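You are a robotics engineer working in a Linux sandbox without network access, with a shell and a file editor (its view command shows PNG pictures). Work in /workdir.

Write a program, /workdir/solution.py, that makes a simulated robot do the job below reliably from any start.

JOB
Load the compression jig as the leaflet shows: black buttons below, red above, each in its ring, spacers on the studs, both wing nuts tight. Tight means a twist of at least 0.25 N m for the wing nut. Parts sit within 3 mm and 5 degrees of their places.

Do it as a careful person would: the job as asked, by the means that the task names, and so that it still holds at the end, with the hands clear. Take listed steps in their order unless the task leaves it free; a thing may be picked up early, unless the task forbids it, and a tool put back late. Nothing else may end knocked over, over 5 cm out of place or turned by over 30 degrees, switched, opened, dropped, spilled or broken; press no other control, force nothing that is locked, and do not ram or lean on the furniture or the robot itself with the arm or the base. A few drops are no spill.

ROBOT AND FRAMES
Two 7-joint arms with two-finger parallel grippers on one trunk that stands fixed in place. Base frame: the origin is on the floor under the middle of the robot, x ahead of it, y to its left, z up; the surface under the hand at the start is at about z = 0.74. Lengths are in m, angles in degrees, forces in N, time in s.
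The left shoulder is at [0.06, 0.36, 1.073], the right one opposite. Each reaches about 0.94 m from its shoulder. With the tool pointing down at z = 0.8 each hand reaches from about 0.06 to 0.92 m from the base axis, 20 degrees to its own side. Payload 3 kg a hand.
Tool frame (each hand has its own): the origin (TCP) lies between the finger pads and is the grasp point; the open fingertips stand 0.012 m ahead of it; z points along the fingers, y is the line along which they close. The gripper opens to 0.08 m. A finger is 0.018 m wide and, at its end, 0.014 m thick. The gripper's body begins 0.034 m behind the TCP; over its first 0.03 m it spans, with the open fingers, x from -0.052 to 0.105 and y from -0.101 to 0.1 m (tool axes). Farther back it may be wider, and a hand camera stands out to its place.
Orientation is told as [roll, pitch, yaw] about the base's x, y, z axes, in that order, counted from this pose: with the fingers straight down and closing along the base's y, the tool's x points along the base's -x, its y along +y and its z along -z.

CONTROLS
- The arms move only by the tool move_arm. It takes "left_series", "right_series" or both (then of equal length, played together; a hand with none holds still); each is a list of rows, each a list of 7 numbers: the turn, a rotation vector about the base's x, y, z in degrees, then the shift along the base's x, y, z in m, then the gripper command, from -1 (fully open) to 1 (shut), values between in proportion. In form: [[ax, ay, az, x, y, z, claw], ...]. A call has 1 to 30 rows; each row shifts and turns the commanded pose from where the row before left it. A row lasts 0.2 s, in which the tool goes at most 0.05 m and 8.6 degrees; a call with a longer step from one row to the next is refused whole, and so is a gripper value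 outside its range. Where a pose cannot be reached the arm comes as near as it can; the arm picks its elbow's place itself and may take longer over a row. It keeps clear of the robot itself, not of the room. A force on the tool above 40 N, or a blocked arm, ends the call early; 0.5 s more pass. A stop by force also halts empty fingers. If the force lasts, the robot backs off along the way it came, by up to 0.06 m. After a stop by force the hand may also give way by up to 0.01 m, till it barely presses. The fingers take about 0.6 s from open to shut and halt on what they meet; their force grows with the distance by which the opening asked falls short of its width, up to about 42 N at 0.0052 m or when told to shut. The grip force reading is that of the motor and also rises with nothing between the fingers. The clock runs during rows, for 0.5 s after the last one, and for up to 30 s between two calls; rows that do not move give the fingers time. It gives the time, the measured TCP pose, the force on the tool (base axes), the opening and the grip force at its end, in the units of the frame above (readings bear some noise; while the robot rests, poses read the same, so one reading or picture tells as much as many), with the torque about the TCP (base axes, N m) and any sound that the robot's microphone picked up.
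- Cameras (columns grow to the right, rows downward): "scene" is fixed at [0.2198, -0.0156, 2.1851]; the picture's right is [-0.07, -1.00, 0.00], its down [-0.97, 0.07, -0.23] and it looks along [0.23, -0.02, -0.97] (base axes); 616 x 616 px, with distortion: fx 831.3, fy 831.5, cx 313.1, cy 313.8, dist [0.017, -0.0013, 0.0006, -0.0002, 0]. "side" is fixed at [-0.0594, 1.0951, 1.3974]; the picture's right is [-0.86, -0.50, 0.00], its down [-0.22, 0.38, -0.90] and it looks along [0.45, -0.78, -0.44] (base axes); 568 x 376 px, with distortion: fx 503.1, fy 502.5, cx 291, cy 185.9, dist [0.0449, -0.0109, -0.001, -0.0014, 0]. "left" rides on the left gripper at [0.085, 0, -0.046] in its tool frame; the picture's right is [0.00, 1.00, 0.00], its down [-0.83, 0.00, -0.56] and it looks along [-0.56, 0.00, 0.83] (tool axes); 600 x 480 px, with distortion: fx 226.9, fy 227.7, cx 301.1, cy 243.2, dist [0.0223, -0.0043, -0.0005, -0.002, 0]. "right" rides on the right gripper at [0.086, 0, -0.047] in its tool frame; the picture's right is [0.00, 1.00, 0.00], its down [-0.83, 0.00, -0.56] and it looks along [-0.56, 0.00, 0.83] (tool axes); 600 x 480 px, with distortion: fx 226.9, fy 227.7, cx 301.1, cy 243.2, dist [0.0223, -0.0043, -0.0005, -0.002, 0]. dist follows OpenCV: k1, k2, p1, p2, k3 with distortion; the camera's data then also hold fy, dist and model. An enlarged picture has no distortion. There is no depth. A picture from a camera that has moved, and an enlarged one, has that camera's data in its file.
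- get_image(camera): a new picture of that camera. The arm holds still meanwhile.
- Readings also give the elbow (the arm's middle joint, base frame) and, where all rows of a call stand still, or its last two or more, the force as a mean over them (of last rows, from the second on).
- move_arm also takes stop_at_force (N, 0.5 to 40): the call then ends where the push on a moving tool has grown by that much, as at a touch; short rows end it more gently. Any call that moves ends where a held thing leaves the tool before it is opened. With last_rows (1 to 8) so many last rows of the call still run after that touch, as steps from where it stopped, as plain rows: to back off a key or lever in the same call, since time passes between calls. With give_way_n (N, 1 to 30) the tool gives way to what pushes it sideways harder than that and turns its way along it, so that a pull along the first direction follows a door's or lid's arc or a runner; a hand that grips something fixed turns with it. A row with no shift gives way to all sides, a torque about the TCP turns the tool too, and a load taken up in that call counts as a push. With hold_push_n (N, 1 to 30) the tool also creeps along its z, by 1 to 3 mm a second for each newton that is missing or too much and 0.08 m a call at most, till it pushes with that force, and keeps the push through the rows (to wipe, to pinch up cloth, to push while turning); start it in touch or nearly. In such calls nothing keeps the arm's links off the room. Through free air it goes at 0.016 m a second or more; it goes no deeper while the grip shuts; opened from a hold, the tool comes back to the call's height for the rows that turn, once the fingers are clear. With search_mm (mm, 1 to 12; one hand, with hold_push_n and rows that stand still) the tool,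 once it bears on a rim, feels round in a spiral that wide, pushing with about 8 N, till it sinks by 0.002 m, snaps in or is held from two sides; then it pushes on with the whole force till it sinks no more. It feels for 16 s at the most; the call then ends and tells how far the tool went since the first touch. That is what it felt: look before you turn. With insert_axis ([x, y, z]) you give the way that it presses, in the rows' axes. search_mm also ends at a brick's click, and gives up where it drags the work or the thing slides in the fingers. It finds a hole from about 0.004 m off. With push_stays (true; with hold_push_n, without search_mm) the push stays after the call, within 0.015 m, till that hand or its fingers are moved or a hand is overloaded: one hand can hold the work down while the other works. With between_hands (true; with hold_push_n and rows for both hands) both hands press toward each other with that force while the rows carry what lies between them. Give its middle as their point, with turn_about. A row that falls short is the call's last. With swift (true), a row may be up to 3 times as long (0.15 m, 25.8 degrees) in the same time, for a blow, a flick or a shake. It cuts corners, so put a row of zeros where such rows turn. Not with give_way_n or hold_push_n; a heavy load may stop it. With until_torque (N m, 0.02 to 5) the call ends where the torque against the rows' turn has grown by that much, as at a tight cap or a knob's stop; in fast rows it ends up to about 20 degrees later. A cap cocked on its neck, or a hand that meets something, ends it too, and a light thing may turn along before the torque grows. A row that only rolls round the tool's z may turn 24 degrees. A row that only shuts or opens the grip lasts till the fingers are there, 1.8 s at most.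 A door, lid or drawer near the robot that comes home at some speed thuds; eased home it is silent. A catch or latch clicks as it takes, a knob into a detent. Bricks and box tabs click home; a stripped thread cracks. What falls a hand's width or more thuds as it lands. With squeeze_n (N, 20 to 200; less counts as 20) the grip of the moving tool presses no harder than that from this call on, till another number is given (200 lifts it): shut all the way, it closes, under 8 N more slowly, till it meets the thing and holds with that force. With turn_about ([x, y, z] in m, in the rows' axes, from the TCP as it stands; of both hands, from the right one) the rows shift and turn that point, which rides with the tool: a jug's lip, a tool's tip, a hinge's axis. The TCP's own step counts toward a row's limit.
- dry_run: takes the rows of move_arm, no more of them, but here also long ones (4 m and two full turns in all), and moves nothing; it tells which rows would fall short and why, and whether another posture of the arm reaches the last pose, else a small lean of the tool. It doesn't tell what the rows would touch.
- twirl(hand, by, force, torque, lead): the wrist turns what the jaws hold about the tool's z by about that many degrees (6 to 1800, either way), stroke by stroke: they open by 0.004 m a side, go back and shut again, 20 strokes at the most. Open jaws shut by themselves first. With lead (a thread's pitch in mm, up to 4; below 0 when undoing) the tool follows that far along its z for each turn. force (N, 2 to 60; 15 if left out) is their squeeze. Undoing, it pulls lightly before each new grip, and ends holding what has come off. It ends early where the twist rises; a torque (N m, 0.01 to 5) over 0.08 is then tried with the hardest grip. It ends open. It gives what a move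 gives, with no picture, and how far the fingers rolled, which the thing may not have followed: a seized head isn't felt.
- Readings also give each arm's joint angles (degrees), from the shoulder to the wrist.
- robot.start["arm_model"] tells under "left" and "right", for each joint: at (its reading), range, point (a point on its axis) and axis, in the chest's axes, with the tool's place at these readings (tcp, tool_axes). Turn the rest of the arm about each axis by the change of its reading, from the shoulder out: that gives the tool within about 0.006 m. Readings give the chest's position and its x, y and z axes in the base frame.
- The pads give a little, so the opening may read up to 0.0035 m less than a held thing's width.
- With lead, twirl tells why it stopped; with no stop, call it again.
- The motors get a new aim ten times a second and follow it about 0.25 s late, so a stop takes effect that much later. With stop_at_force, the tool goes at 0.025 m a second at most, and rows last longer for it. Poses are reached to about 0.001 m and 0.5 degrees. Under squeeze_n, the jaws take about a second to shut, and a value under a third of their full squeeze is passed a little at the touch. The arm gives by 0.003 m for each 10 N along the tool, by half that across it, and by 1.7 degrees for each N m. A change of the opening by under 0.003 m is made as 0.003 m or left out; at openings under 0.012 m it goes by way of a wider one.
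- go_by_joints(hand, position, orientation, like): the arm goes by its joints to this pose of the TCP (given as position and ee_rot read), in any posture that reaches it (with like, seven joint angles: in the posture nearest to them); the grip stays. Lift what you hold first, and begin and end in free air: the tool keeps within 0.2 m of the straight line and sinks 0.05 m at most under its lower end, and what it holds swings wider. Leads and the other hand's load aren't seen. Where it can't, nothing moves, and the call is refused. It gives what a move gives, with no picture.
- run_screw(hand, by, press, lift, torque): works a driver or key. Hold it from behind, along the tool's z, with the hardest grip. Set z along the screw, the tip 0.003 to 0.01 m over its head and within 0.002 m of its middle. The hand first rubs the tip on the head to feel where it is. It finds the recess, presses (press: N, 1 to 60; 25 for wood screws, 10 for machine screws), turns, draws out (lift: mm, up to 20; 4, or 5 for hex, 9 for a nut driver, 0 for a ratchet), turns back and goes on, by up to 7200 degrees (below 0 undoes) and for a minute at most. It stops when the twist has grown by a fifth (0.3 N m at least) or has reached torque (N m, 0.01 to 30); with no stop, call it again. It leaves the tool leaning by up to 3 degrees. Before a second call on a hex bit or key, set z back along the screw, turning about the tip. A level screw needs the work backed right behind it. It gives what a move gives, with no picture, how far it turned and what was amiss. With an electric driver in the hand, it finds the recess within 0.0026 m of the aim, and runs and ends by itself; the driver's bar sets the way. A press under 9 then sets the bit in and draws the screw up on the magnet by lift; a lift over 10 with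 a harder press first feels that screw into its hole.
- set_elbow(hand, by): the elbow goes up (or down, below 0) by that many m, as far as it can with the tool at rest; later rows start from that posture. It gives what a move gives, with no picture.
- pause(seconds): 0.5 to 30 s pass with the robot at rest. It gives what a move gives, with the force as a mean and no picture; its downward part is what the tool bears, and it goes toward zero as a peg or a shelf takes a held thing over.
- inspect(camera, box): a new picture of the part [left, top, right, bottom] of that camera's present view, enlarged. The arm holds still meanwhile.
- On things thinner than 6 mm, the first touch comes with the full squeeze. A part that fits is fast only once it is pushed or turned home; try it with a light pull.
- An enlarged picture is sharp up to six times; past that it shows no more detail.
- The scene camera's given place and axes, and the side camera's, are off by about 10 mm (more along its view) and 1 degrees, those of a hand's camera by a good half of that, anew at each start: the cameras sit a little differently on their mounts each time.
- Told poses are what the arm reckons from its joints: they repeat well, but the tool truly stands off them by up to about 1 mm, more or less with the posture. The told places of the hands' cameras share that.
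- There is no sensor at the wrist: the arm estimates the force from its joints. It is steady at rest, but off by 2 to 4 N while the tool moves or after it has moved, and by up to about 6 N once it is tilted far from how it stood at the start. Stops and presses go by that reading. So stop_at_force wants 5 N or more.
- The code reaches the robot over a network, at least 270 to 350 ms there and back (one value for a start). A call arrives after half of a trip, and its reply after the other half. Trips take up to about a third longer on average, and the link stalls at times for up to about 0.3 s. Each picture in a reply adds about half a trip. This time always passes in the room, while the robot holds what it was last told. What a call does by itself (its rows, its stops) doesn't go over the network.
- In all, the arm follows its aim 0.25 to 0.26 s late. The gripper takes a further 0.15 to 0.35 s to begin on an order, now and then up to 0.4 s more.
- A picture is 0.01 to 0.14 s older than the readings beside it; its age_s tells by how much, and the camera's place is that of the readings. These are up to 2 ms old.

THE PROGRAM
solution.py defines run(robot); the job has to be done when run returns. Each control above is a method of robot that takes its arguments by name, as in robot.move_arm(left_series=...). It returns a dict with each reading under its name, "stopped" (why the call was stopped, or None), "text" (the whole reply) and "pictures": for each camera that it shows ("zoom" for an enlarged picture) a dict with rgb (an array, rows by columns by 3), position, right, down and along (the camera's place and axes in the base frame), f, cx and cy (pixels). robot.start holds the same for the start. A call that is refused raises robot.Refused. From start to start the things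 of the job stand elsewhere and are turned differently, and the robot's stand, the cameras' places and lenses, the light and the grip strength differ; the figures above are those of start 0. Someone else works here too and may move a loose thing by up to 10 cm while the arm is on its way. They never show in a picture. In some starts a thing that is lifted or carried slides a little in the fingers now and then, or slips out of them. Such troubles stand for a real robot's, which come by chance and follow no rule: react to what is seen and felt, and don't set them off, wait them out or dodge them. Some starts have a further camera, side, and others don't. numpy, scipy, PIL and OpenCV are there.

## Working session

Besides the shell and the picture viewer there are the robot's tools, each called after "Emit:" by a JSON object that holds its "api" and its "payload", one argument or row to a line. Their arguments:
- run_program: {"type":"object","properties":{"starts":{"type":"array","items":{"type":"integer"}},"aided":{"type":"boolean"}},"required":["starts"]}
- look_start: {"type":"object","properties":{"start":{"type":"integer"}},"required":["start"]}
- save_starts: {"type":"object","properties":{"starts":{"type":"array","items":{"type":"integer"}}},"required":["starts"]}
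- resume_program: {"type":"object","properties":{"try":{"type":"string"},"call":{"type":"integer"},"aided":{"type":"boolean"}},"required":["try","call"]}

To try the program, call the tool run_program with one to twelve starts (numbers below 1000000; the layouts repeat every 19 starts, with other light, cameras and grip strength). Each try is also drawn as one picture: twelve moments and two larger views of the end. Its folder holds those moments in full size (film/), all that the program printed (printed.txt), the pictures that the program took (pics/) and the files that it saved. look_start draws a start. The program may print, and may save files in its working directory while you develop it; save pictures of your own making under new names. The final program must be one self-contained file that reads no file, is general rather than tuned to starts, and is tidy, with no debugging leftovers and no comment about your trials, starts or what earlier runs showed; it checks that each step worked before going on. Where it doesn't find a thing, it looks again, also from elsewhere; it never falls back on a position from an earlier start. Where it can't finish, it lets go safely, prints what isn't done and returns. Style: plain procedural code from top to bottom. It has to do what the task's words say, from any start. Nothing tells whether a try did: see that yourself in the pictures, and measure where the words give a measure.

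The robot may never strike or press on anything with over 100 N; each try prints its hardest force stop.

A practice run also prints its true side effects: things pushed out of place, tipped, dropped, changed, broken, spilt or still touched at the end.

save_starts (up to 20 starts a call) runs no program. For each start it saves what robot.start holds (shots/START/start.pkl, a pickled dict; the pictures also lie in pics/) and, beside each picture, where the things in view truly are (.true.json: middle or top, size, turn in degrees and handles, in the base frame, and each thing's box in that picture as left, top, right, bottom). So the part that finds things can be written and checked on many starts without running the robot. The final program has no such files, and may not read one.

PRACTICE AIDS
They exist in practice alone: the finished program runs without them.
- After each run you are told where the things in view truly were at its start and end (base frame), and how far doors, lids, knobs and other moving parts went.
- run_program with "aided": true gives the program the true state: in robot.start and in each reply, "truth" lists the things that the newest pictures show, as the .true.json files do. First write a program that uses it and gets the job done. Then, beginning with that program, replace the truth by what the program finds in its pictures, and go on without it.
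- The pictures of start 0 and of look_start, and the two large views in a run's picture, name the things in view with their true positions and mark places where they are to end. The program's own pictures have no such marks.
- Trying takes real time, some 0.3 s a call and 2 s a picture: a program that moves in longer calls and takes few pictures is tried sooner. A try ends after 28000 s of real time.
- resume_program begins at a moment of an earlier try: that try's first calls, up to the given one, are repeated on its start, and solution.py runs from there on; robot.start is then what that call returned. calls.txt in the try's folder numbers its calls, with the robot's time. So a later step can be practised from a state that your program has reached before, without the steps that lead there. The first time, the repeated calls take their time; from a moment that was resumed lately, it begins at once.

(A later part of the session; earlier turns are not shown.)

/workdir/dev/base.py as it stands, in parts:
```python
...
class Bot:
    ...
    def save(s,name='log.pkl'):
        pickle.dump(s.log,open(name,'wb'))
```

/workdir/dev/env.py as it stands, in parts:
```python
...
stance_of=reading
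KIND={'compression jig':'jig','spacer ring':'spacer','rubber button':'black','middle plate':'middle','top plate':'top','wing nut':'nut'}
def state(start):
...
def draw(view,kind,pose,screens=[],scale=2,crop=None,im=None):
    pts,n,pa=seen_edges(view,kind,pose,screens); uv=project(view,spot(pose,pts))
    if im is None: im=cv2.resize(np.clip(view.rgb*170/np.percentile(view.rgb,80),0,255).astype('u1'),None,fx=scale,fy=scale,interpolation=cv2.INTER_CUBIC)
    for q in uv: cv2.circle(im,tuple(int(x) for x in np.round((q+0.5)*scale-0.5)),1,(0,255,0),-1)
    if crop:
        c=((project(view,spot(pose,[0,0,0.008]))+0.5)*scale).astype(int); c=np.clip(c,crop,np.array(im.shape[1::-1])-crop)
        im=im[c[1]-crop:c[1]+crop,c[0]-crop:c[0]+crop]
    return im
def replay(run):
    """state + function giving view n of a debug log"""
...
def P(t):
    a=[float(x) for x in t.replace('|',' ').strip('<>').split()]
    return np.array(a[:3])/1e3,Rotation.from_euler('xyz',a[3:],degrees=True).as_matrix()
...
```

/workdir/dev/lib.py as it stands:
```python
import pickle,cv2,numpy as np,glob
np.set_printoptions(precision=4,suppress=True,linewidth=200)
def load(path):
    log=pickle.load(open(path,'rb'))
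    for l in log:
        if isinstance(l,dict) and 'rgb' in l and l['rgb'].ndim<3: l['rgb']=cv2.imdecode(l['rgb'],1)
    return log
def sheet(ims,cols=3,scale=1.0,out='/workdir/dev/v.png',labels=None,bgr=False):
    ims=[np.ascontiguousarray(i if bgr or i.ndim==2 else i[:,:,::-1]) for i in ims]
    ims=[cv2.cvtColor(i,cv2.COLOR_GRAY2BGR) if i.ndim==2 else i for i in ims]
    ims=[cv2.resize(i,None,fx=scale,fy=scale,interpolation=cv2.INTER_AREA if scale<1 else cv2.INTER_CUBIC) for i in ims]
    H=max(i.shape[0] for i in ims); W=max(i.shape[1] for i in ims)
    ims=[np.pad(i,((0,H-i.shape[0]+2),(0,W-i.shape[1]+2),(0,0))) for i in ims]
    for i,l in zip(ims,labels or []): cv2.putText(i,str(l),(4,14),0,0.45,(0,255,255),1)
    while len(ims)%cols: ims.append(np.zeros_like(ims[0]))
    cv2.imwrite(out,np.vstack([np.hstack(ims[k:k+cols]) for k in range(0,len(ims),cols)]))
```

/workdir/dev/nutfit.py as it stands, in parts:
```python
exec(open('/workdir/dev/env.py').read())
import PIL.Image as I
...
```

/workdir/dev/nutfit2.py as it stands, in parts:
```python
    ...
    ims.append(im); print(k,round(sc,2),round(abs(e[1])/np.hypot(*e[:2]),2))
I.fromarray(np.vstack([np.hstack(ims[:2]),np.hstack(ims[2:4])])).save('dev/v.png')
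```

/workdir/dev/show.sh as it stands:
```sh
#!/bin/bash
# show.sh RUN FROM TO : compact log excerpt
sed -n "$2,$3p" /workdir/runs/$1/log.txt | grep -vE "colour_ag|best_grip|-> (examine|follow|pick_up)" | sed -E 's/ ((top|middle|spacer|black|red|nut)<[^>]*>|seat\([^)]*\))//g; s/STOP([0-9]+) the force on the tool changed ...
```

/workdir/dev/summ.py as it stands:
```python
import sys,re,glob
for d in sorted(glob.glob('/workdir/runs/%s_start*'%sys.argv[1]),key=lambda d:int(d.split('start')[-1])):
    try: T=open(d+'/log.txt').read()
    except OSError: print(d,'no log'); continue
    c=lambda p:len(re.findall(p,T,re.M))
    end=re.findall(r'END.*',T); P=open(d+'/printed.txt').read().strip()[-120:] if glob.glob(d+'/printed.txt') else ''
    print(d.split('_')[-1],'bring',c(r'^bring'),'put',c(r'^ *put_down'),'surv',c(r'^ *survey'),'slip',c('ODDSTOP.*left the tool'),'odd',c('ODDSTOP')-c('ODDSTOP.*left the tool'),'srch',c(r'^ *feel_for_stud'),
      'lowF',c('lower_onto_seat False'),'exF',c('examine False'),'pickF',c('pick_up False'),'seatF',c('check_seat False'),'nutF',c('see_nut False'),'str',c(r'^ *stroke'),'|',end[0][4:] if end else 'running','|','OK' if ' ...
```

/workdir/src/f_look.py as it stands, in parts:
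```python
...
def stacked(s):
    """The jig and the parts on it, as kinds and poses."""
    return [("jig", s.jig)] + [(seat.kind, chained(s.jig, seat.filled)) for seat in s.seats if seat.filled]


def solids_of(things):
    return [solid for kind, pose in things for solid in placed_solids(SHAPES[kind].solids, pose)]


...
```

```bash
cd /workdir; python3 dev/summ.py 029; grep -n "lower_onto_seat  seat(top" runs/029_start1/log.txt | cut -c1-40
```

```text
start1 bring 38 put 24 surv 0 slip 0 odd 0 srch 2 lowF 0 exF 0 pickF 0 seatF 1 nutF 0 str 0 | sim 852 s, real 498 s, 439 calls | Not done: a part (nut) cannot be taken. Parts not in place: nut, nut. The wing nuts are not tight. worst 170.6: 1.0 0.4 1.1 0.0 1.1 0.4 n-59.5 n-59.5
start3 bring 15 put 0 surv 0 slip 0 odd 0 srch 0 lowF 0 exF 0 pickF 0 seatF 3 nutF 0 str 25 | sim 900 s, real 601 s, 444 calls | OK worst 1.6: 1.0 0.5 0.5 1.0 1.2 1.2 n-0.5 n-0.5
start4 bring 27 put 2 surv 5 slip 1 odd 0 srch 4 lowF 1 exF 4 pickF 4 seatF 2 nutF 0 str 27 | sim 1336 s, real 812 s, 636 calls | OK worst 1.9: 1.0 0.6 0.4 0.0 1.1 1.4 n-0.5 n-0.5
start6 bring 32 put 8 surv 1 slip 0 odd 0 srch 1 lowF 0 exF 1 pickF 1 seatF 16 nutF 0 str 27 | sim 1360 s, real 861 s, 695 calls | OK worst 1.6: 0.0 1.4 0.2 1.4 0.9 1.1 n-0.5 n-0.5
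start8 bring 18 put 1 surv 1 slip 0 odd 0 srch 2 lowF 0 exF 1 pickF 1 seatF 2 nutF 0 str 27 | sim 1068 s, real 691 s, 512 calls | OK worst 1.9: 1.0 1.0 1.3 1.0 1.0 0.7 n-0.5 n-0.5
start9 bring 22 put 5 surv 0 slip 0 odd 0 srch 15 lowF 7 exF 0 pickF 0 seatF 8 nutF 0 str 27 | sim 1304 s, real 848 s, 632 calls | OK worst 2.2: 1.0 2.2 1.0 1.4 0.4 2.0 n-0.5 n-0.5
start10 bring 23 put 4 surv 1 slip 1 odd 0 srch 1 lowF 0 exF 0 pickF 0 seatF 8 nutF 0 str 26 | sim 1215 s, real 747 s, 573 calls | OK worst 1.5: 1.4 1.1 1.3 0.0 1.0 1.3 n-0.5 n-0.5
start11 bring 16 put 0 surv 1 slip 0 odd 0 srch 1 lowF 0 exF 1 pickF 1 seatF 0 nutF 0 str 28 | sim 1027 s, real 656 s, 489 calls | OK worst 2.0: 1.4 0.4 2.0 0.0 0.6 1.2 n-0.5 n-0.5
start12 bring 15 put 1 surv 0 slip 0 odd 0 srch 0 lowF 0 exF 0 pickF 0 seatF 0 nutF 0 str 28 | sim 1045 s, real 666 s, 480 calls | OK worst 1.7: 1.0 1.7 1.2 1.4 1.1 1.2 n-0.5 n-0.5
start13 bring 20 put 2 surv 2 slip 1 odd 0 srch 0 lowF 0 exF 1 pickF 1 seatF 3 nutF 0 str 27 | sim 1144 s, real 703 s, 541 calls | OK worst 1.6: 0.0 0.8 0.4 1.4 0.8 0.4 n-0.5 n-0.5
start14 bring 14 put 0 surv 0 slip 0 odd 0 srch 1 lowF 0 exF 0 pickF 0 seatF 0 nutF 0 str 27 | sim 923 s, real 611 s, 456 calls | OK worst 1.2: 1.0 1.0 0.0 1.0 0.0 1.0 n-0.5 n-0.5
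start15 bring 17 put 0 surv 1 slip 0 odd 0 srch 1 lowF 0 exF 1 pickF 1 seatF 4 nutF 0 str 27 | sim 1017 s, real 647 s, 495 calls | OK worst 2.1: 1.0 1.1 1.0 1.0 0.8 2.0 n-0.5 n-0.5
671:    lower_onto_seat  seat(top 0 None
```

```bash
cd /workdir && dev/show.sh 029_start1 652 745 170
```

```text
fit (v61) top -> (<845.8 188.0 754.0|0 0 73.7> 0.726) vs truth [ 1.8 -1.   0. ] tilt 0 yaw -106.0
-> approach grip(l hold <0.0 0 9.0|180.0 0 180.0>)
pick_up  grip(l hold <0.0 0 9.0|180.0 0 180.0>)  @208
move l [845.8 188.0 788.0|4.0 0 -106.3] 
move l [845.8 188.0 763.0|4.0 0 -106.3] stop_at_force=10-> None off 0 0 -0.4|0.2 at [845.8 188.0 763.4|3.9 -0.1 -106.1] w59.7 F[-1.2, 1.0, 0.7] M0.15
set_jaws  left 0 -> 048 at [845.5 188.2 763.3|4.0 -0.1 -106.0] w48.0 F[1.1, 2.3, 1.9] M0.11
seat_part  grip(l hold <0.0 0 9.0|180.0 0 180.0>)  @211
carry_to_seat  grip(l hold <0.0 0 9.0|180.0 0 180.0>)  @211
move l [643.5 112.4 855.0|0 0 -1.4] 
follow_slide  grip(l hold <0.0 0 9.0|180.0 0 180.0>)  @212
fit (v62) top -> (<643.6 111.2 845.8|-2.0 0.5 -1.8> 0.878) vs truth [ 0.6 -0.7  0.8] tilt 4 yaw -2.0
fit (v62) top -> (<645.4 111.4 841.1|0 -6.4 -1.5> 0.543) vs truth [ 1.9 -0.6 -4. ] tilt 4 yaw -2.0
fit (v63) jig -> (<643.3 37.4 740.0|0 0 179.3> 0.519) vs truth [ 1.3 -0.6  0.5] tilt 0 yaw -1.0
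-> carry_to_seat [643.1 38.3 800.2|2.0 -0.5 -0.4]
lower_onto_seat  grip(l hold <-0.1 -1.2 9.2|178.0 -0.5 -179.7>) [643.1 38.3 800.2|2.0 -0.5 -0.4]  @214
move l [643.1 38.3 827.2|2.0 -0.5 -0.4] 
move l [643.1 38.3 799.7|2.0 -0.5 -0.4] stop_at_force=8-> STOP off -0.5 0.2 -4.5|0.2 at [643.6 38.1 804.2|2.2 -0.4 -0.6] w48.0 F[1.0, 0.9, -1.0] M0.06
-> lower_onto_seat True
set_jaws  left 057 -> 057 at [643.5 38.1 804.3|2.2 -0.4 -0.6] w57.0 F[-0.5, 2.2, 2.5] M0.07
move l [643.3 38.2 844.2|2.1 -0.4 -0.5] step=0.03
-> seat_part True
-> bring None
check_stack   @218
move l [643.3 37.4 880.0|0 0 -90.7] 
fit (v64) jig -> (<643.7 37.1 740.0|0 0 178.8> 0.686) vs truth [ 1.7 -0.9  0.5] tilt 0 yaw -1.0
check_seat  (v64)  @220
fit (v64) top -> (<646.4 35.4 791.0|0 0 179.2> 0.589) vs truth [ 3.4 -2.6 -4. ] tilt 0 yaw -1.0
-> check_seat False
move l [643.7 37.1 880.0|0 0 -41.2] 
move l [643.7 37.1 880.0|0 0 -141.2] 
fit (v65 v66) jig -> (<643.6 37.3 740.1|0 0 178.9> 0.721) vs truth [ 1.6 -0.7  0.6] tilt 0 yaw -1.0
check_seat  (v65 v66)  @224
fit (v65 v66) top -> (<644.3 36.7 793.4|3.0 -0.4 179.1> 0.816) vs truth [ 1.3 -1.1 -1.6] tilt 0 yaw -1.0
-> check_seat True
-> check_stack None
bring   @224
approach   @224
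move l [450.0 600.0 1050.0|0 0 -13.4] 
move r [818.8 -109.0 855.0|0 0 0] 
examine  right  @226
fit (v67) nut -> (<833.3 -105.9 740.0|0 0 165.4> 0.847) vs truth [-0.7  0.1  0.5] tilt 0 yaw -15.0
-> approach grip(r hold <2.7 0 15.1|180.0 10.0 0>)
pick_up  grip(r hold <2.7 0 15.1|180.0 10.0 0>)  @227
move r [833.3 -105.9 780.4|0 -10.0 -14.6] 
move r [833.3 -105.9 755.4|0 -10.0 -14.6] stop_at_force=10-> None off 0.3 0.4 0|0.2 at [833.0 -106.3 755.4|0.1 -9.8 -14.4] w29.8 F[-0.7, 1.6, 0.9] M0.17
set_jaws  right 0 -> 017 at [833.0 -106.4 755.4|0.1 -9.8 -14.4] w17.0 F[-0.9, 1.3, 1.0] M0.16
seat_part  grip(r hold <2.7 0 15.1|180.0 10.0 0>)  @230
carry_to_seat  grip(r hold <2.7 0 15.1|180.0 10.0 0>)  @230
-> carry_to_seat None
-> seat_part False
put_down  grip(r hold <2.7 0 15.1|180.0 10.0 0>)  @230
stance_at_bare_place  grip(r hold <2.7 0 15.1|180.0 10.0 0>) -> [700.0 -60.0 755.4|0 -10.0 70.1]
move r [700.0 -60.0 767.4|0 -10.0 70.1] 
move r [700.0 -60.0 755.4|0 -10.0 70.1] stop_at_force=8-> None off 0.1 -0.3 -0.1|0.2 at [699.9 -59.7 755.5|0.2 -10.0 70.1] w17.0 F[-0.3, -0.2, -0.8] M0.15
set_jaws  right 038 -> 0381 at [699.9 -59.7 755.5|0.2 -10.0 70.1] w38.1 F[-0.1, -0.3, -0.6] M0.15
move r [700.0 -59.9 795.4|0 -10.0 70.1] step=0.03
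-> put_down True
-> bring None
bring   @234
approach   @234
move r [700.0 -59.9 855.0|0 0 90.1] 
examine  right  @235
fit (v68) nut -> (<699.9 -59.2 740.0|0 0 -110.4> 0.858) vs truth [-0.1 -0.2  0.5] tilt 0 yaw 70.0
-> approach grip(r hold <0.0 0 14.0|-180.0 0 20.0>)
pick_up  grip(r hold <0.0 0 14.0|-180.0 0 20.0>)  @236
move r [699.9 -59.2 779.0|0 0 89.6] 
move r [699.9 -59.2 754.0|0 0 89.6] stop_at_force=10-> None off 0.2 0.4 0.1|0.2 at [699.7 -59.6 753.9|-0.2 0.1 89.6] w30.1 F[-0.3, 0, 0.1] M0.21
set_jaws  right 0 -> 016 at [699.8 -59.7 753.9|-0.2 0 89.6] w16.0 F[-0.2, -0.2, 0.1] M0.2
seat_part  grip(r hold <0.0 0 14.0|-180.0 0 20.0>)  @239
carry_to_seat  grip(r hold <0.0 0 14.0|-180.0 0 20.0>)  @239
-> carry_to_seat None
-> seat_part False
put_down  grip(r hold <0.0 0 14.0|-180.0 0 20.0>)  @239
stance_at_bare_place  grip(r hold <0.0 0 14.0|-180.0 0 20.0>) -> [700.0 -60.0 754.0|0 0 90.1]
move r [700.0 -60.0 766.0|0 0 90.1] 
move r [700.0 -60.0 754.0|0 0 90.1] stop_at_force=8-> None off -0.3 -0.3 0|0.1 at [700.3 -59.7 754.0|0.1 0.1 90.1] w16.0 F[-0.9, 1.0, -0.7] M0.22
set_jaws  right 038 -> 0381 at [700.2 -59.6 753.9|0.1 0.1 90.1] w38.1 F[-0.9, 1.1, -0.4] M0.22
```

```bash
cd /workdir && cat > dev/t8.py <<'E'
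exec(open('/workdir/dev/env.py').read())
import PIL.Image as I
s,L,view=replay('029_start1')
ims=[]
for n,p in ((62,'<643.6 111.2 845.8|-2.0 0.5 -1.8>'),(64,'<646.4 35.4 791.0|0 0 179.2>'),(65,'<644.3 36.7 793.4|3.0 -0.4 179.1>'),(66,'<644.3 36.7 793.4|3.0 -0.4 179.1>')):
    ims.append(draw(view(n),'top',P(p),scale=1)[:478,:598])
print([t for t in L[66]['truth'] if t['name'] in ('top plate','middle plate')])
I.fromarray(np.vstack([np.hstack(ims[:2]),np.hstack(ims[2:])])).save('dev/v.png')
E
python3 dev/t8.py; grep -n "lower_onto_seat  seat(\(top\|middle\)" -A4 runs/029_start*/log.txt | grep -E "stop_at_force" | sed -E 's/runs.029_(start[0-9]+).*move . \[[^ ]+ [^ ]+ ([0-9.]+)\|([^ ]+ [^ ]+).*-> (....).*off ([^|]*)\|.*/\1 \2 \3 \4 \5/'
```

```text
[{'name': 'middle plate', 'centre': [0.643, 0.038, 0.774], 'size': [0.166, 0.048, 0.008], 'yaw': -1.0, 'tilt': 0, 'foot_top_z': [0.77, 0.778]}, {'name': 'top plate', 'centre': [0.643, 0.038, 0.799], 'size': [0.166, 0.048, 0.008], 'yaw': -1.0, 'tilt': 0, 'foot_top_z': [0.795, 0.803]}]
start1 778.5 0.2 0.1 STOP -0.0 0.2 -1.3
start1 799.7 2.0 -0.5 STOP -0.5 0.2 -4.5
start10 779.2 0.3 0.1 STOP 0.5 -0.1 -4.0
start10 803.1 0.1 9.8 STOP -0.5 0.4 -23.2
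start11 779.2 -0.2 -0.0 None -0.3 -0.1 -0.5
start11 801.2 0.2 10.1 None 0.5 0.4 -0.6
start12 779.4 0.2 0.0 None -0.5 -0.5 -0.4
start12 800.1 -0.0 0.0 None 0.1 -0.2 -0.5
start13 778.7 0.2 0.1 None 0.1 -0.2 -0.9
start13 799.0 -0.3 0.1 STOP 0.3 0.5 -0.7
start14 778.9 -0.1 -0.2 STOP 0.4 0.6 -0.6
start14 801.0 0.0 10.3 STOP -0.4 0.6 -0.6
start15 779.4 -0.0 -0.2 None -0.1 -0.7 -0.4
start15 799.9 0.1 -0.0 None -0.5 -0.4 -0.2
start3 779.1 -0.1 -0.0 STOP 0.7 0.4 -0.5
start3 799.2 0.2 -0.3 None -0.2 -0.1 -0.6
start4 778.7 -0.1 0.1 STOP -0.1 0.3 -0.7
start4 802.3 -0.2 0.0 STOP -0.3 -0.0 -14.1
start4 804.1 -1.4 10.8 None -0.0 -0.4 -0.1
start6 779.5 0.3 -0.3 STOP 0.1 0.3 -0.3
start6 800.2 0.0 0.3 None -0.4 -0.1 0.0
start8 779.4 -0.3 0.2 None -0.4 -0.2 -0.5
start8 800.1 0.0 -0.2 None -0.3 -0.0 -0.2
start9 778.5 -0.2 0.1 STOP -0.5 0.3 -1.2
start9 798.4 -0.0 -0.2 STOP -0.3 0.5 -22.7
start9 799.4 1.2 6.6 STOP -0.3 0.7 -20.0
start9 799.9 0.6 12.4 STOP -0.4 0.7 -19.3
start9 804.6 0.1 0.1 STOP -0.6 0.6 -20.8
start9 806.0 -0.2 6.7 STOP 0.4 0.7 -17.5
start9 807.1 -0.0 15.8 STOP -0.7 0.1 -21.2
start9 804.4 0.1 -0.0 STOP 0.0 0.0 -14.0
start9 804.6 0.0 10.0 STOP -1.0 0.4 -21.6
```

View /workdir/dev/v.png

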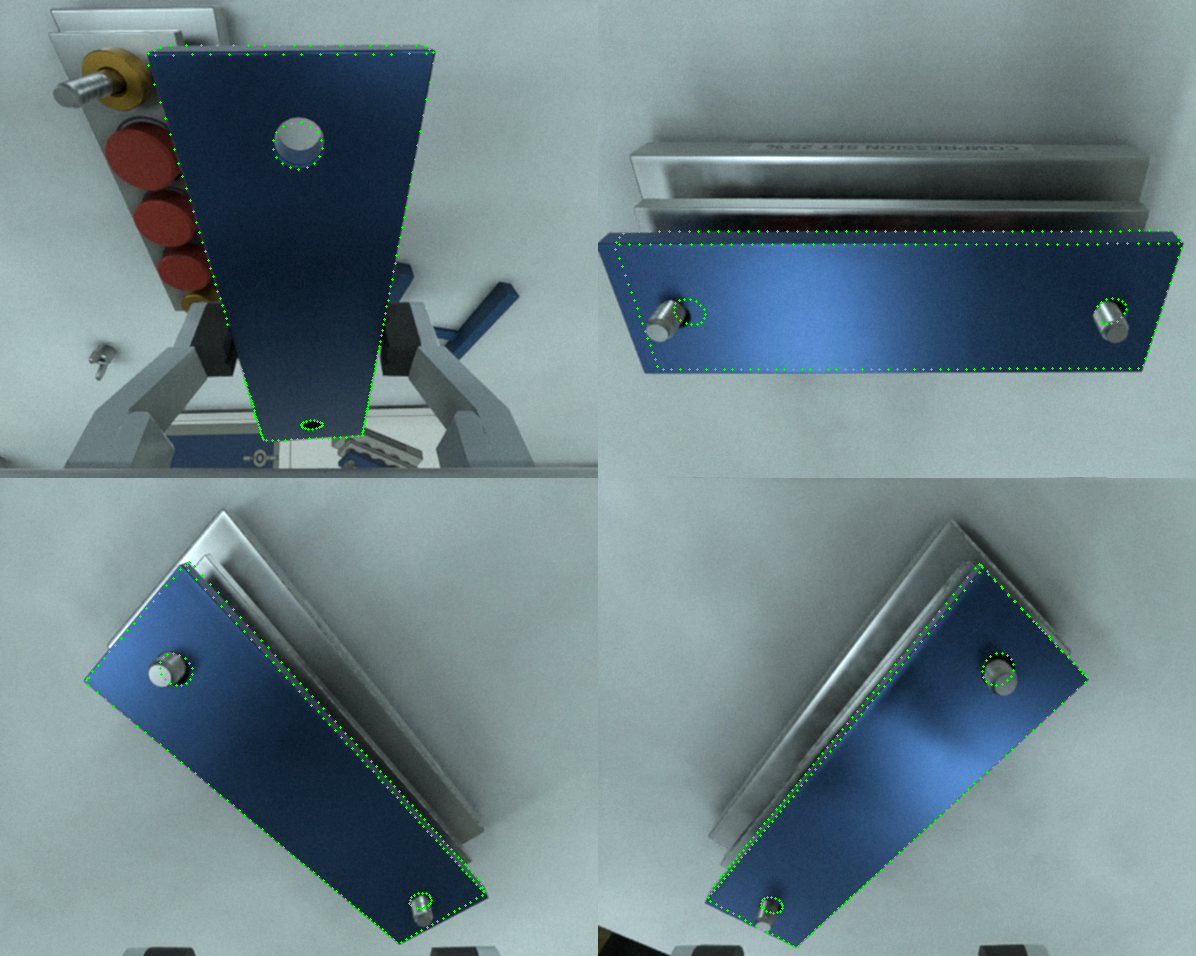

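```bash
cd /workdir && n=$(grep -n "^bring  top" runs/029_start9/log.txt | head -1 | cut -d: -f1); sed -n "$n,+200p" runs/029_start9/log.txt | grep -E "^bring|follow_slide (True|False)|fit .*(top|jig)|stop_at_force|search|put_down  |lower_onto_seat (T|F)" | sed -E 's/ ((top|middle|spacer|black|red|nut)<[^>]*>|seat\([^)]*\))//g; s/STOP([0-9]+) the force on the tool changed by as much as w/STOP/; s/-0\.0/0/g; s/^ +//; s/stop_at_force=//; s/ F\[.*//' | cut -c1-150 | head -60
```

```text
bring   @277
fit (v85) top -> (<609.0 148.6 754.1|0.0 0.0 83.5> 0.87) vs truth [1.  1.6 0.1] tilt 0 yaw -97.0
move l [609.0 148.6 763.1|0 0.0 -96.5] 10-> None off 0.1 0.2 0.4|0.1 at [608.9 148.4 762.7|-0.1 -0.1 -96.6] w59.9
fit (v86) top -> (<487.2 -213.4 846.9|0.0 0.2 -28.9> 0.914) vs truth [ 1.2  1.6 -0.1] tilt 0 yaw -29.0
fit (v86) top -> (<487.2 -212.9 843.8|-0.1 -5.3 -28.9> 0.412) vs truth [ 0.8  2.3 -3.2] tilt 0 yaw -29.0
-> follow_slide True hold <-0.3 1.9 7.9|-180.0 -0.2 179.6> TRUE [-0.1 -0.2  3.8] tilt 0
fit (v87) jig -> (<451.0 -274.8 740.0|0 0.0 153.8> 0.617) vs truth [3.  6.2 0.5] tilt 0 yaw -29.0
move l [449.9 -276.3 798.4|0 -0.2 -26.6] 8-> STOP off -0.3 0.5 -22.7|0.3 at [450.2 -276.8 821.1|-0.1 -0.4 -26.3] w47.7
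search-> STOP2 it sank and bears again, or is held from two  at [448.2 -276.7 812.6|-0.2 -3.2 -26.5] w47.7
move l [448.2 -276.5 798.4|0 -0.2 -26.6] 8-> STOP off -0.1 1.0 -13.7|2.7 at [448.3 -277.5 812.1|-0.5 -2.9 -26.5] w47.7
search-> STOP2 it sank and bears again, or is held from two  at [448.0 -276.4 809.9|-0.5 -3.9 -26.8] w47.7
move l [448.2 -276.4 798.4|0 -0.2 -26.6] 8-> STOP off 0.1 0.2 -11.6|3.3 at [448.1 -276.6 810.0|-0.7 -3.5 -26.8] w47.7
-> lower_onto_seat False
fit (v88) top -> (<485.0 -209.6 850.0|0.0 -1.0 -26.7> 0.388) vs truth [1.  0.4 4. ] tilt 8 yaw -27.0
fit (v88) top -> (<485.0 -209.3 846.3|-1.2 -6.9 -26.7> 0.832) vs truth [0.6 1.  0.2] tilt 8 yaw -27.0
-> follow_slide True hold <-1.8 0.6 8.8|178.9 6.6 -179.9> TRUE [-1.3 -0.4  5.1] tilt 8
fit (v89) jig -> (<451.4 -274.5 740.0|0 0.0 155.9> 0.665) vs truth [3.4 6.5 0.5] tilt 0 yaw -29.0
move l [450.4 -275.0 799.4|1.2 6.6 -23.9] 8-> STOP off -0.3 0.7 -20.0|0.9 at [450.7 -275.7 819.4|0.8 5.7 -23.9] w47.7
search-> STOP2 it sank and bears again, or is held from two  at [449.8 -273.4 810.3|-0.8 -0.4 -23.6] w47.7
move l [450.3 -273.4 799.4|1.2 6.6 -23.9] 8-> STOP off 0.8 0.4 -11.6|5.6 at [449.5 -273.8 811.0|-0.5 1.0 -23.5] w47.7
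search-> STOP2 it sank and bears again, or is held from two  at [450.1 -272.8 810.5|-0.8 0.6 -22.0] w47.7
move l [450.2 -273.3 799.4|1.2 6.6 -23.9] 8-> STOP off 0.2 -0.1 -11.5|5.1 at [450.0 -273.2 810.9|-0.7 1.5 -22.4] w47.7
-> lower_onto_seat False
fit (v90) top -> (<483.2 -205.7 847.9|-0.3 -2.1 -23.6> 0.474) vs truth [2.1 1.4 2.9] tilt 6 yaw -24.0
fit (v90) top -> (<482.3 -205.4 845.6|0.5 -5.9 -23.8> 0.918) vs truth [0.9 1.8 0.6] tilt 6 yaw -24.0
-> follow_slide True hold <-1.8 1.4 9.2|179.3 12.4 179.8> TRUE [-0.9 -0.5  5.9] tilt 6
fit (v91) jig -> (<450.9 -275.2 740.0|0 0 155.3> 0.68) vs truth [2.9 5.8 0.5] tilt 0 yaw -29.0
move l [450.5 -276.7 799.9|0.6 12.4 -24.8] 8-> STOP off -0.4 0.7 -19.3|0.5 at [450.9 -277.4 819.2|0.7 11.9 -24.8] w47.7
search-> STOP2 it sank and bears again, or is held from two  at [449.4 -275.5 811.0|0.0 9.8 -24.7] w47.7
move l [449.4 -275.5 799.9|0.6 12.4 -24.8] 8-> STOP off 0.2 0.5 -11.0|2.1 at [449.2 -276.0 810.9|-0.3 10.3 -24.7] w47.7
search-> STOP2 it sank and bears again, or is held from two  at [449.5 -275.5 810.9|0.1 10.0 -23.7] w47.7
move l [449.4 -275.6 799.9|0.6 12.4 -24.8] 8-> STOP off 0 0.3 -11.1|2.1 at [449.4 -275.9 811.0|0.3 10.3 -24.0] w47.7
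-> lower_onto_seat False
put_down  grip(left [609.0 148.6 763.1|0 0.0 -96.5] hold <-1.8 1.4 9.2|179.3 12.4 179.8>)  @309
move l [460.0 -140.0 754.6|0.0 12.0 3.7] 8-> None off -0.4 0.0 -1.3|0.4 at [460.4 -140.0 755.9|-0.4 12.2 4.0] w47.7
bring   @313
fit (v92) top -> (<461.4 -138.6 740.1|0 0.0 4.3> 0.788) vs truth [1.4 1.4 0.1] tilt 0 yaw 4.0
move l [461.4 -138.6 754.0|0.0 0 -175.7] 10-> None off -0.3 0.3 -0.3|0.3 at [461.7 -138.9 754.3|-0.3 -0.2 -175.8] w59.9
fit (v93) top -> (<484.3 -207.4 841.0|-0.1 -0.1 -25.0> 0.944) vs truth [ 1.3  1.6 -0. ] tilt 0 yaw 155.0
fit (v93) top -> (<484.3 -207.4 836.7|0 -3.3 -25.0> 0.527) vs truth [ 1.1  1.7 -4.3] tilt 0 yaw 155.0
-> follow_slide True hold <-1.9 0.7 14.1|179.9 0.1 -179.8> TRUE [-1.4 -1.3 10. ] tilt 0
fit (v94) jig -> (<450.6 -276.2 740.0|0.0 0.0 154.6> 0.687) vs truth [2.6 4.8 0.5] tilt 0 yaw -29.0
move l [448.6 -276.1 804.6|0.1 0.1 -25.2] 8-> STOP off -0.6 0.6 -20.8|0.3 at [449.2 -276.7 825.4|0.2 0.1 -24.9] w47.7
search-> STOP2 it sank and bears again, or is held from two  at [447.3 -274.5 816.5|-0.4 -3.0 -24.9] w47.7
move l [447.3 -274.5 804.6|0.1 0.1 -25.2] 8-> STOP off 0.0 0.2 -12.2|2.5 at [447.3 -274.7 816.8|-0.3 -2.4 -24.9] w47.7
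search-> STOP2 it sank and bears again, or is held from two  at [447.1 -272.6 816.8|-0.7 -4.1 -23.1] w47.7
move l [447.3 -272.6 804.6|0.1 0.1 -25.2] 8-> STOP off 0.2 0.3 -12.3|3.6 at [447.1 -272.9 816.9|-0.7 -3.5 -23.4] w47.7
-> lower_onto_seat False
fit (v95) top -> (<484.6 -208.4 842.6|-0.1 -2.4 -24.8> 0.426) vs truth [1.5 1.6 3.6] tilt 7 yaw 155.0
fit (v95) top -> (<484.4 -208.9 839.8|0.2 -7.4 -24.9> 0.944) vs truth [0.9 1.3 0.8] tilt 7 yaw 155.0
-> follow_slide True hold <-3.1 1.0 15.3|-179.9 6.7 179.7> TRUE [-2.4 -0.6 12.1] tilt 7
fit (v96) jig -> (<449.6 -277.2 740.0|0 0.0 153.0> 0.705) vs truth [2.6 3.8 0.5] tilt 0 yaw -29.0
move l [448.0 -277.4 806.0|-0.2 6.7 -27.3] 8-> STOP off 0.4 0.7 -17.5|0.4 at [447.6 -278.1 823.5|-0.1 6.5 -26.9] w47.7
search-> STOP2 it sank and bears again, or is held from two  at [446.8 -276.0 817.7|-0.5 4.7 -25.9] w47.7
move l [446.8 -276.0 806.0|-0.2 6.7 -27.3] 8-> STOP off 0.0 0.2 -11.8|1.8 at [446.8 -276.2 817.8|-0.7 4.9 -26.1] w47.7
search-> STOP2 it sank and bears again, or is held from two  at [447.2 -275.2 818.0|-0.8 4.6 -25.2] w47.7
move l [446.9 -275.9 806.0|-0.2 6.7 -27.3] 8-> STOP off -0.3 -0.3 -12.0|1.8 at [447.2 -275.6 818.0|-0.7 5.2 -25.5] w47.7
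-> lower_onto_seat False
fit (v97) top -> (<484.4 -212.3 838.6|-0.2 -1.2 -26.9> 0.361) vs truth [ 1.3 -1.3  0.6] tilt 9 yaw 153.0
fit (v97) top -> (<484.5 -209.8 838.4|-0.4 -9.3 -26.7> 0.955) vs truth [0.9 1.6 0.4] tilt 9 yaw 153.0
```

```bash
cd /workdir && cat > dev/t8.py <<'E'
exec(open('/workdir/dev/env.py').read())
import PIL.Image as I
s,L,view=replay('029_start9')
ims=[]
for n,p,h in ((87,'<451.0 -274.8 740.0|0 0.0 153.8>','<487.2 -213.4 846.9|0.0 0.2 -28.9>'),(94,'<450.6 -276.2 740.0|0.0 0.0 154.6>','<484.3 -207.4 841.0|-0.1 -0.1 -25.0>')):
    v=view(n); ims.append(draw(v,'jig',P(p),solids_of([('top',P(h))]+stacked(s)[1:]),scale=1)[:478,:598]); print(s.jig)
I.fromarray(np.hstack(ims[:2])).save('dev/v.png')
E
python3 dev/t8.py; grep -h -E "fit \(v[0-9 v]+\) jig" runs/029_start*/log.txt | python3 -c "
import sys,re,numpy as np
R=[]
for l in sys.stdin:
    m=re.search(r'\|\S+ \S+ (\S+)> ([\d.]+)\) vs truth \[ *(\S+) +(\S+) +\S+ *\] tilt \S+ yaw (\S+)',l)
    if m: y,q,a,b,t=map(float,m.groups()); R.append((q,np.hypot(a,b),abs((y-t+90)%180-90)))
R=np.array(R); R=R[R[:,1]<20]
for lo in (0.4,0.5,0.6,0.7,0.8,0.9): k=(R[:,0]>=lo)&(R[:,0]<lo+0.1); print(lo,k.sum(),(R[k,1]>3).sum(),(R[k,2]>1.2).sum())
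"
```

```text
(array([ 0.4495, -0.2802,  0.74  ]), array([[-0.8734, -0.487 ,  0.    ],
       [ 0.487 , -0.8734,  0.    ],
       [ 0.    ,  0.    ,  1.    ]]))
(array([ 0.4509, -0.2752,  0.74  ]), array([[-0.9081, -0.4186,  0.    ],
       [ 0.4186, -0.9081,  0.    ],
       [ 0.    ,  0.    ,  1.    ]]))
0.4 0 0 0
0.5 6 3 1
0.6 99 7 6
0.7 349 18 6
0.8 376 80 4
0.9 40 5 0
```

View /workdir/dev/v.png

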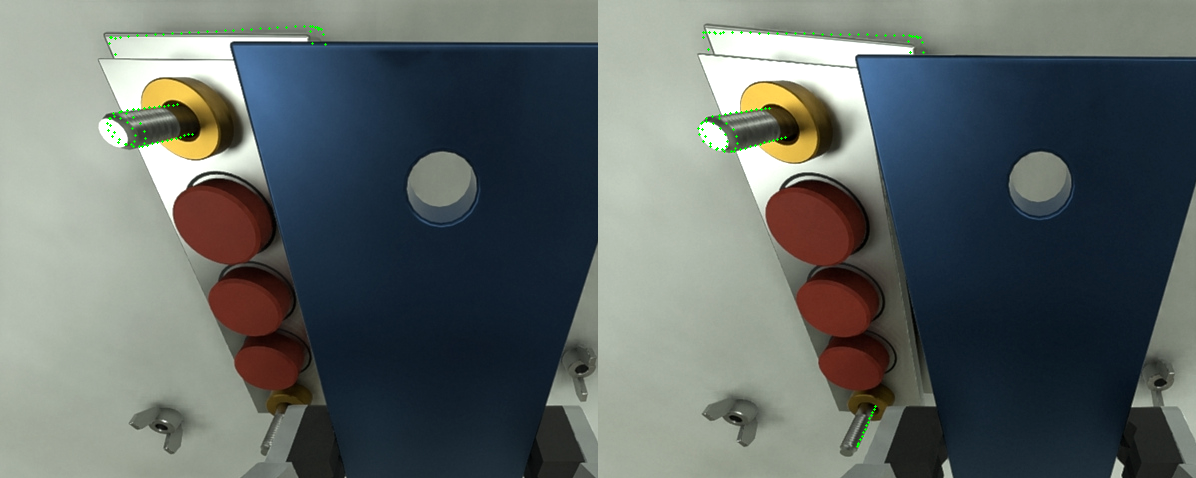

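```bash
cd /workdir && cat > dev/place.py <<'E'
"""per placing of a button: in-hand fit, truth in hand, and the checked offset (in the tool's x,y at placing)"""
import sys,re,glob,numpy as np
for d in sorted(glob.glob('/workdir/runs/%s_start*'%sys.argv[1]),key=lambda d:int(d.split('start')[-1])):
    if len(sys.argv)>2 and d.split('start')[-1] not in sys.argv[2:]: continue
    T=open(d+'/log.txt').read()
    for b in re.split(r'^bring ',T,flags=re.M)[1:]:
        m=re.search(r'lower_onto_seat  seat\((black|red) (\S+) None\) grip\((\w)\w+ \[(.*?)\] hold <(.*?)>\) \[(.*?)\]',b)
        if not m: continue
        k,x,h,g,hold,st=m.groups(); f=re.findall(r'follow_slide (\w+) hold <([^|]*)\|[^>]*> TRUE \[(.*?)\] tilt (\S+)',b)
        c=re.findall(r'check_seat (\w+) seat\(%s %s <([^|]*)\|'%(k,x),b); j=re.findall(r'jig -> \(<[^|]*\|\S+ \S+ (\S+)>',b)
        ex=re.findall(r'fit \(v\d+\) %s -> .*vs truth \[(.*?)\]'%k,b)
        if not c: continue
        o=np.array(c[-1][1].split(),float)[:2]-[float(x),0]; a=np.radians(float(j[-1])-float(st.split()[-1])); o=np.array([-(o[0]*np.cos(a)-o[1]*np.sin(a)),o[0]*np.sin(a)+o[1]*np.cos(a)])
        print(d.split('start')[-1],h,k,'tilt',g.split()[-2],'fit',f[-1][1] if f else None,'true',' '.join(f[-1][2].split()) if f else None,'t',f[-1][3] if f else None,'end %.1f %.1f'%tuple(o),c[-1][0][0],'ex',' '.join(ex[0].split()[:2]))
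E
python3 dev/place.py 029 6 10 9 15 3 | sed 's/-0\.0/0/g'
```

```text
3 l black tilt 0.0 fit 0.0 -0.2 13.0 true 1.3 -0.2 7. t 2 end -0.7 0.1 T ex -0.8 -0.4
3 l black tilt 0.0 fit 0.0 -0.3 13.5 true 0.9 -0.6 7.1 t 0 end -0.2 0.2 T ex -0.7 -1.2
3 r black tilt 0 fit 0 0.3 14.1 true 0.3 0. 7.9 t 0 end -0.1 -0.4 T ex 0.4 0.3
3 l red tilt 0.0 fit 0 -0.2 12.1 true -1. -0.2 7.1 t 1 end -1.5 -0.2 T ex -0.3 -0.9
3 r red tilt 0.0 fit 0 0.2 13.4 true -0.5 0.3 7.9 t 0 end -0.6 -0.1 T ex -0.3 -0.1
3 r red tilt 0.0 fit 0 0.2 14.1 true 0.5 -0. 7.9 t 1 end 0.3 -1.2 T ex -0.3 0.2
6 r black tilt 0.0 fit 0 0.1 14.1 true 0.5 0.4 8. t 0 end 0.2 0.1 T ex 0.7 0.6
6 r black tilt 0.0 fit 0 0 13.5 true 0. 1.3 8. t 0 end -0.1 0.1 T ex 0.4 0.7
6 r black tilt 0.0 fit 0 0.3 13.2 true -0.4 1.1 7. t 0 end -0.7 0.0 T ex 0.8 0.5
6 l red tilt 0.0 fit 0.0 0.7 13.2 true -0.7 0. 7.9 t 0 end -1.5 1.0 F ex 1.5 0.7
6 l red tilt 0.0 fit 0 0.4 11.9 true -2.2 -0.2 7. t 0 end -1.6 1.8 F ex 2.3 -0.1
6 l red tilt 0.0 fit 0 0.6 12.7 true -1.9 -0.2 8. t 0 end -1.9 0.8 F ex 1.4 0.3
6 l red tilt 0 fit 0.0 0.6 11.8 true -1.1 -0.2 7. t 1 end -1.9 1.5 F ex 2. 0.3
6 l red tilt 0.0 fit 0.0 0.2 15.9 true -2.2 -0.4 11. t 0 end -3.1 1.7 F ex 1.8 0.4
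6 l red tilt 0.0 fit 0 0.1 12.2 true -2.6 -0.5 8. t 0 end -2.8 1.5 F ex 2. -0.2
6 l red tilt 0.0 fit 0 0.2 12.2 true -2. -0.4 8. t 0 end -2.4 2.1 F ex 1.6 0.4
6 l red tilt 0.0 fit 0 0.2 12.1 true -2. -0.2 7.1 t 0 end -3.1 1.3 F ex 2. 0.8
6 l red tilt 0.0 fit 0.0 0.7 12.9 true -1.6 -0.2 7.9 t 0 end 1.1 -0.1 T ex 2.2 0.1
6 r red tilt 0.0 fit 0 -0.2 14.4 true -0.3 0.4 8.1 t 0 end -0.9 0.4 T ex 0.3 -0.4
6 r red tilt 0.0 fit 0 0.2 14.1 true 0.4 0.4 7.9 t 0 end 0.6 0.2 T ex 0.2 0.4
9 r black tilt 0.0 fit 0.0 -0.3 12.3 true -0.4 -0.3 7.1 t 0 end -0.4 -0.7 T ex -0.4 -0.3
9 r black tilt 0.0 fit 0 0.0 12.1 true -2.2 -0.3 7.1 t 0 end -1.6 -0.1 T ex -0.4 -0.9
9 r black tilt 0.0 fit 0.0 0 13.3 true -0.2 -0.4 8. t 0 end -0.4 -1.3 T ex -0.6 -0.1
9 r black tilt 0.0 fit 0.0 -0.1 12.9 true -0.8 -0.1 7. t 0 end -0.9 -1.8 F ex -0.5 -0.4
9 r black tilt 0.0 fit 0.0 -0.1 12.7 true -0.6 0.1 6.9 t 0 end -0.1 -0.6 T ex -0.2 -0.5
9 l red tilt 0.0 fit 0 0.4 11.9 true -0.8 -0.1 7.1 t 0 end 0 0.4 T ex 1.1 1.1
9 r red tilt 0.0 fit 0.0 -0.2 13.0 true -0.5 -0.6 7.1 t 0 end -2.3 -0.4 F ex -0.7 -0.1
9 r red tilt 0.0 fit 0.0 -0.1 12.5 true -0.8 -0. 7.1 t 1 end -1.0 -0.6 T ex -0.1 -0.2
9 l red tilt 0.0 fit 0 0.2 12.8 true -0.5 -0.1 7.1 t 1 end -0.4 1.1 T ex 1.3 0.6
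10 l black tilt 0.0 fit 0 0.1 12.5 true -1.7 -0.2 7. t 0 end -1.8 0.1 F ex 0.2 1.6
10 l black tilt 0.0 fit 0 0.3 12.2 true -0.8 -0.1 7.1 t 0 end -2.3 0.4 F ex 0.7 1.6
10 l black tilt 0.0 fit 0 0.1 12.6 true -1.7 -0.1 7. t 0 end -1.3 0.5 T ex 0.6 1.1
10 l black tilt 0.0 fit 0 0.0 14.1 true -1.7 -0.3 7.9 t 0 end -0.3 -0.4 T ex -0.1 1.
10 r black tilt 0.0 fit 0 -0.3 13.0 true -0.2 -0. 7. t 0 end 0.1 0.6 T ex 0.1 -0.1
10 l red tilt 0.0 fit 0.0 0.3 12.1 true -1.2 0. 7.1 t 0 end -1.8 0.1 F ex 0.4 1.3
10 r red tilt 0.0 fit 0.0 -0.4 13.3 true -1. -0.3 7.1 t 0 end 0.5 -0.1 T ex 0. -0.2
10 r red tilt 0.0 fit 0.0 -0.4 12.9 true -0.7 -0.6 6.9 t 0 end -0.4 -0.3 T ex 0.1 -0.3
10 l red tilt 0.0 fit 0.0 0.3 13.0 true -0.1 0.4 7. t 2 end -0.2 1.4 T ex 0.1 0.6
15 r black tilt 0.0 fit 0 0.0 14.1 true 1.1 0.2 8.8 t 0 end 0 0.2 T ex 0.5 1.5
15 r black tilt 0.0 fit 0 0.1 13.4 true 0.7 0.3 8. t 1 end -0.8 -0.3 T ex -0.1 0.6
15 r black tilt 0.0 fit 0.0 0.0 14.1 true 0.8 0.4 8. t 0 end -0.3 -0.1 T ex 0.2 0.7
15 r red tilt 10.0 fit -2.8 0.1 15.6 true -0.9 -0.2 9. t 0 end 1.4 0.9 F ex 0.2 1.1
15 r red tilt 0.0 fit 0 0.1 13.1 true 0.3 -0.3 8. t 0 end -0.9 0.0 T ex 0.2 1.2
15 r red tilt 0.0 fit 0.0 0.4 14.6 true 1. 0.5 7.9 t 1 end 0.2 -0.5 T ex 0.4 1.2
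```

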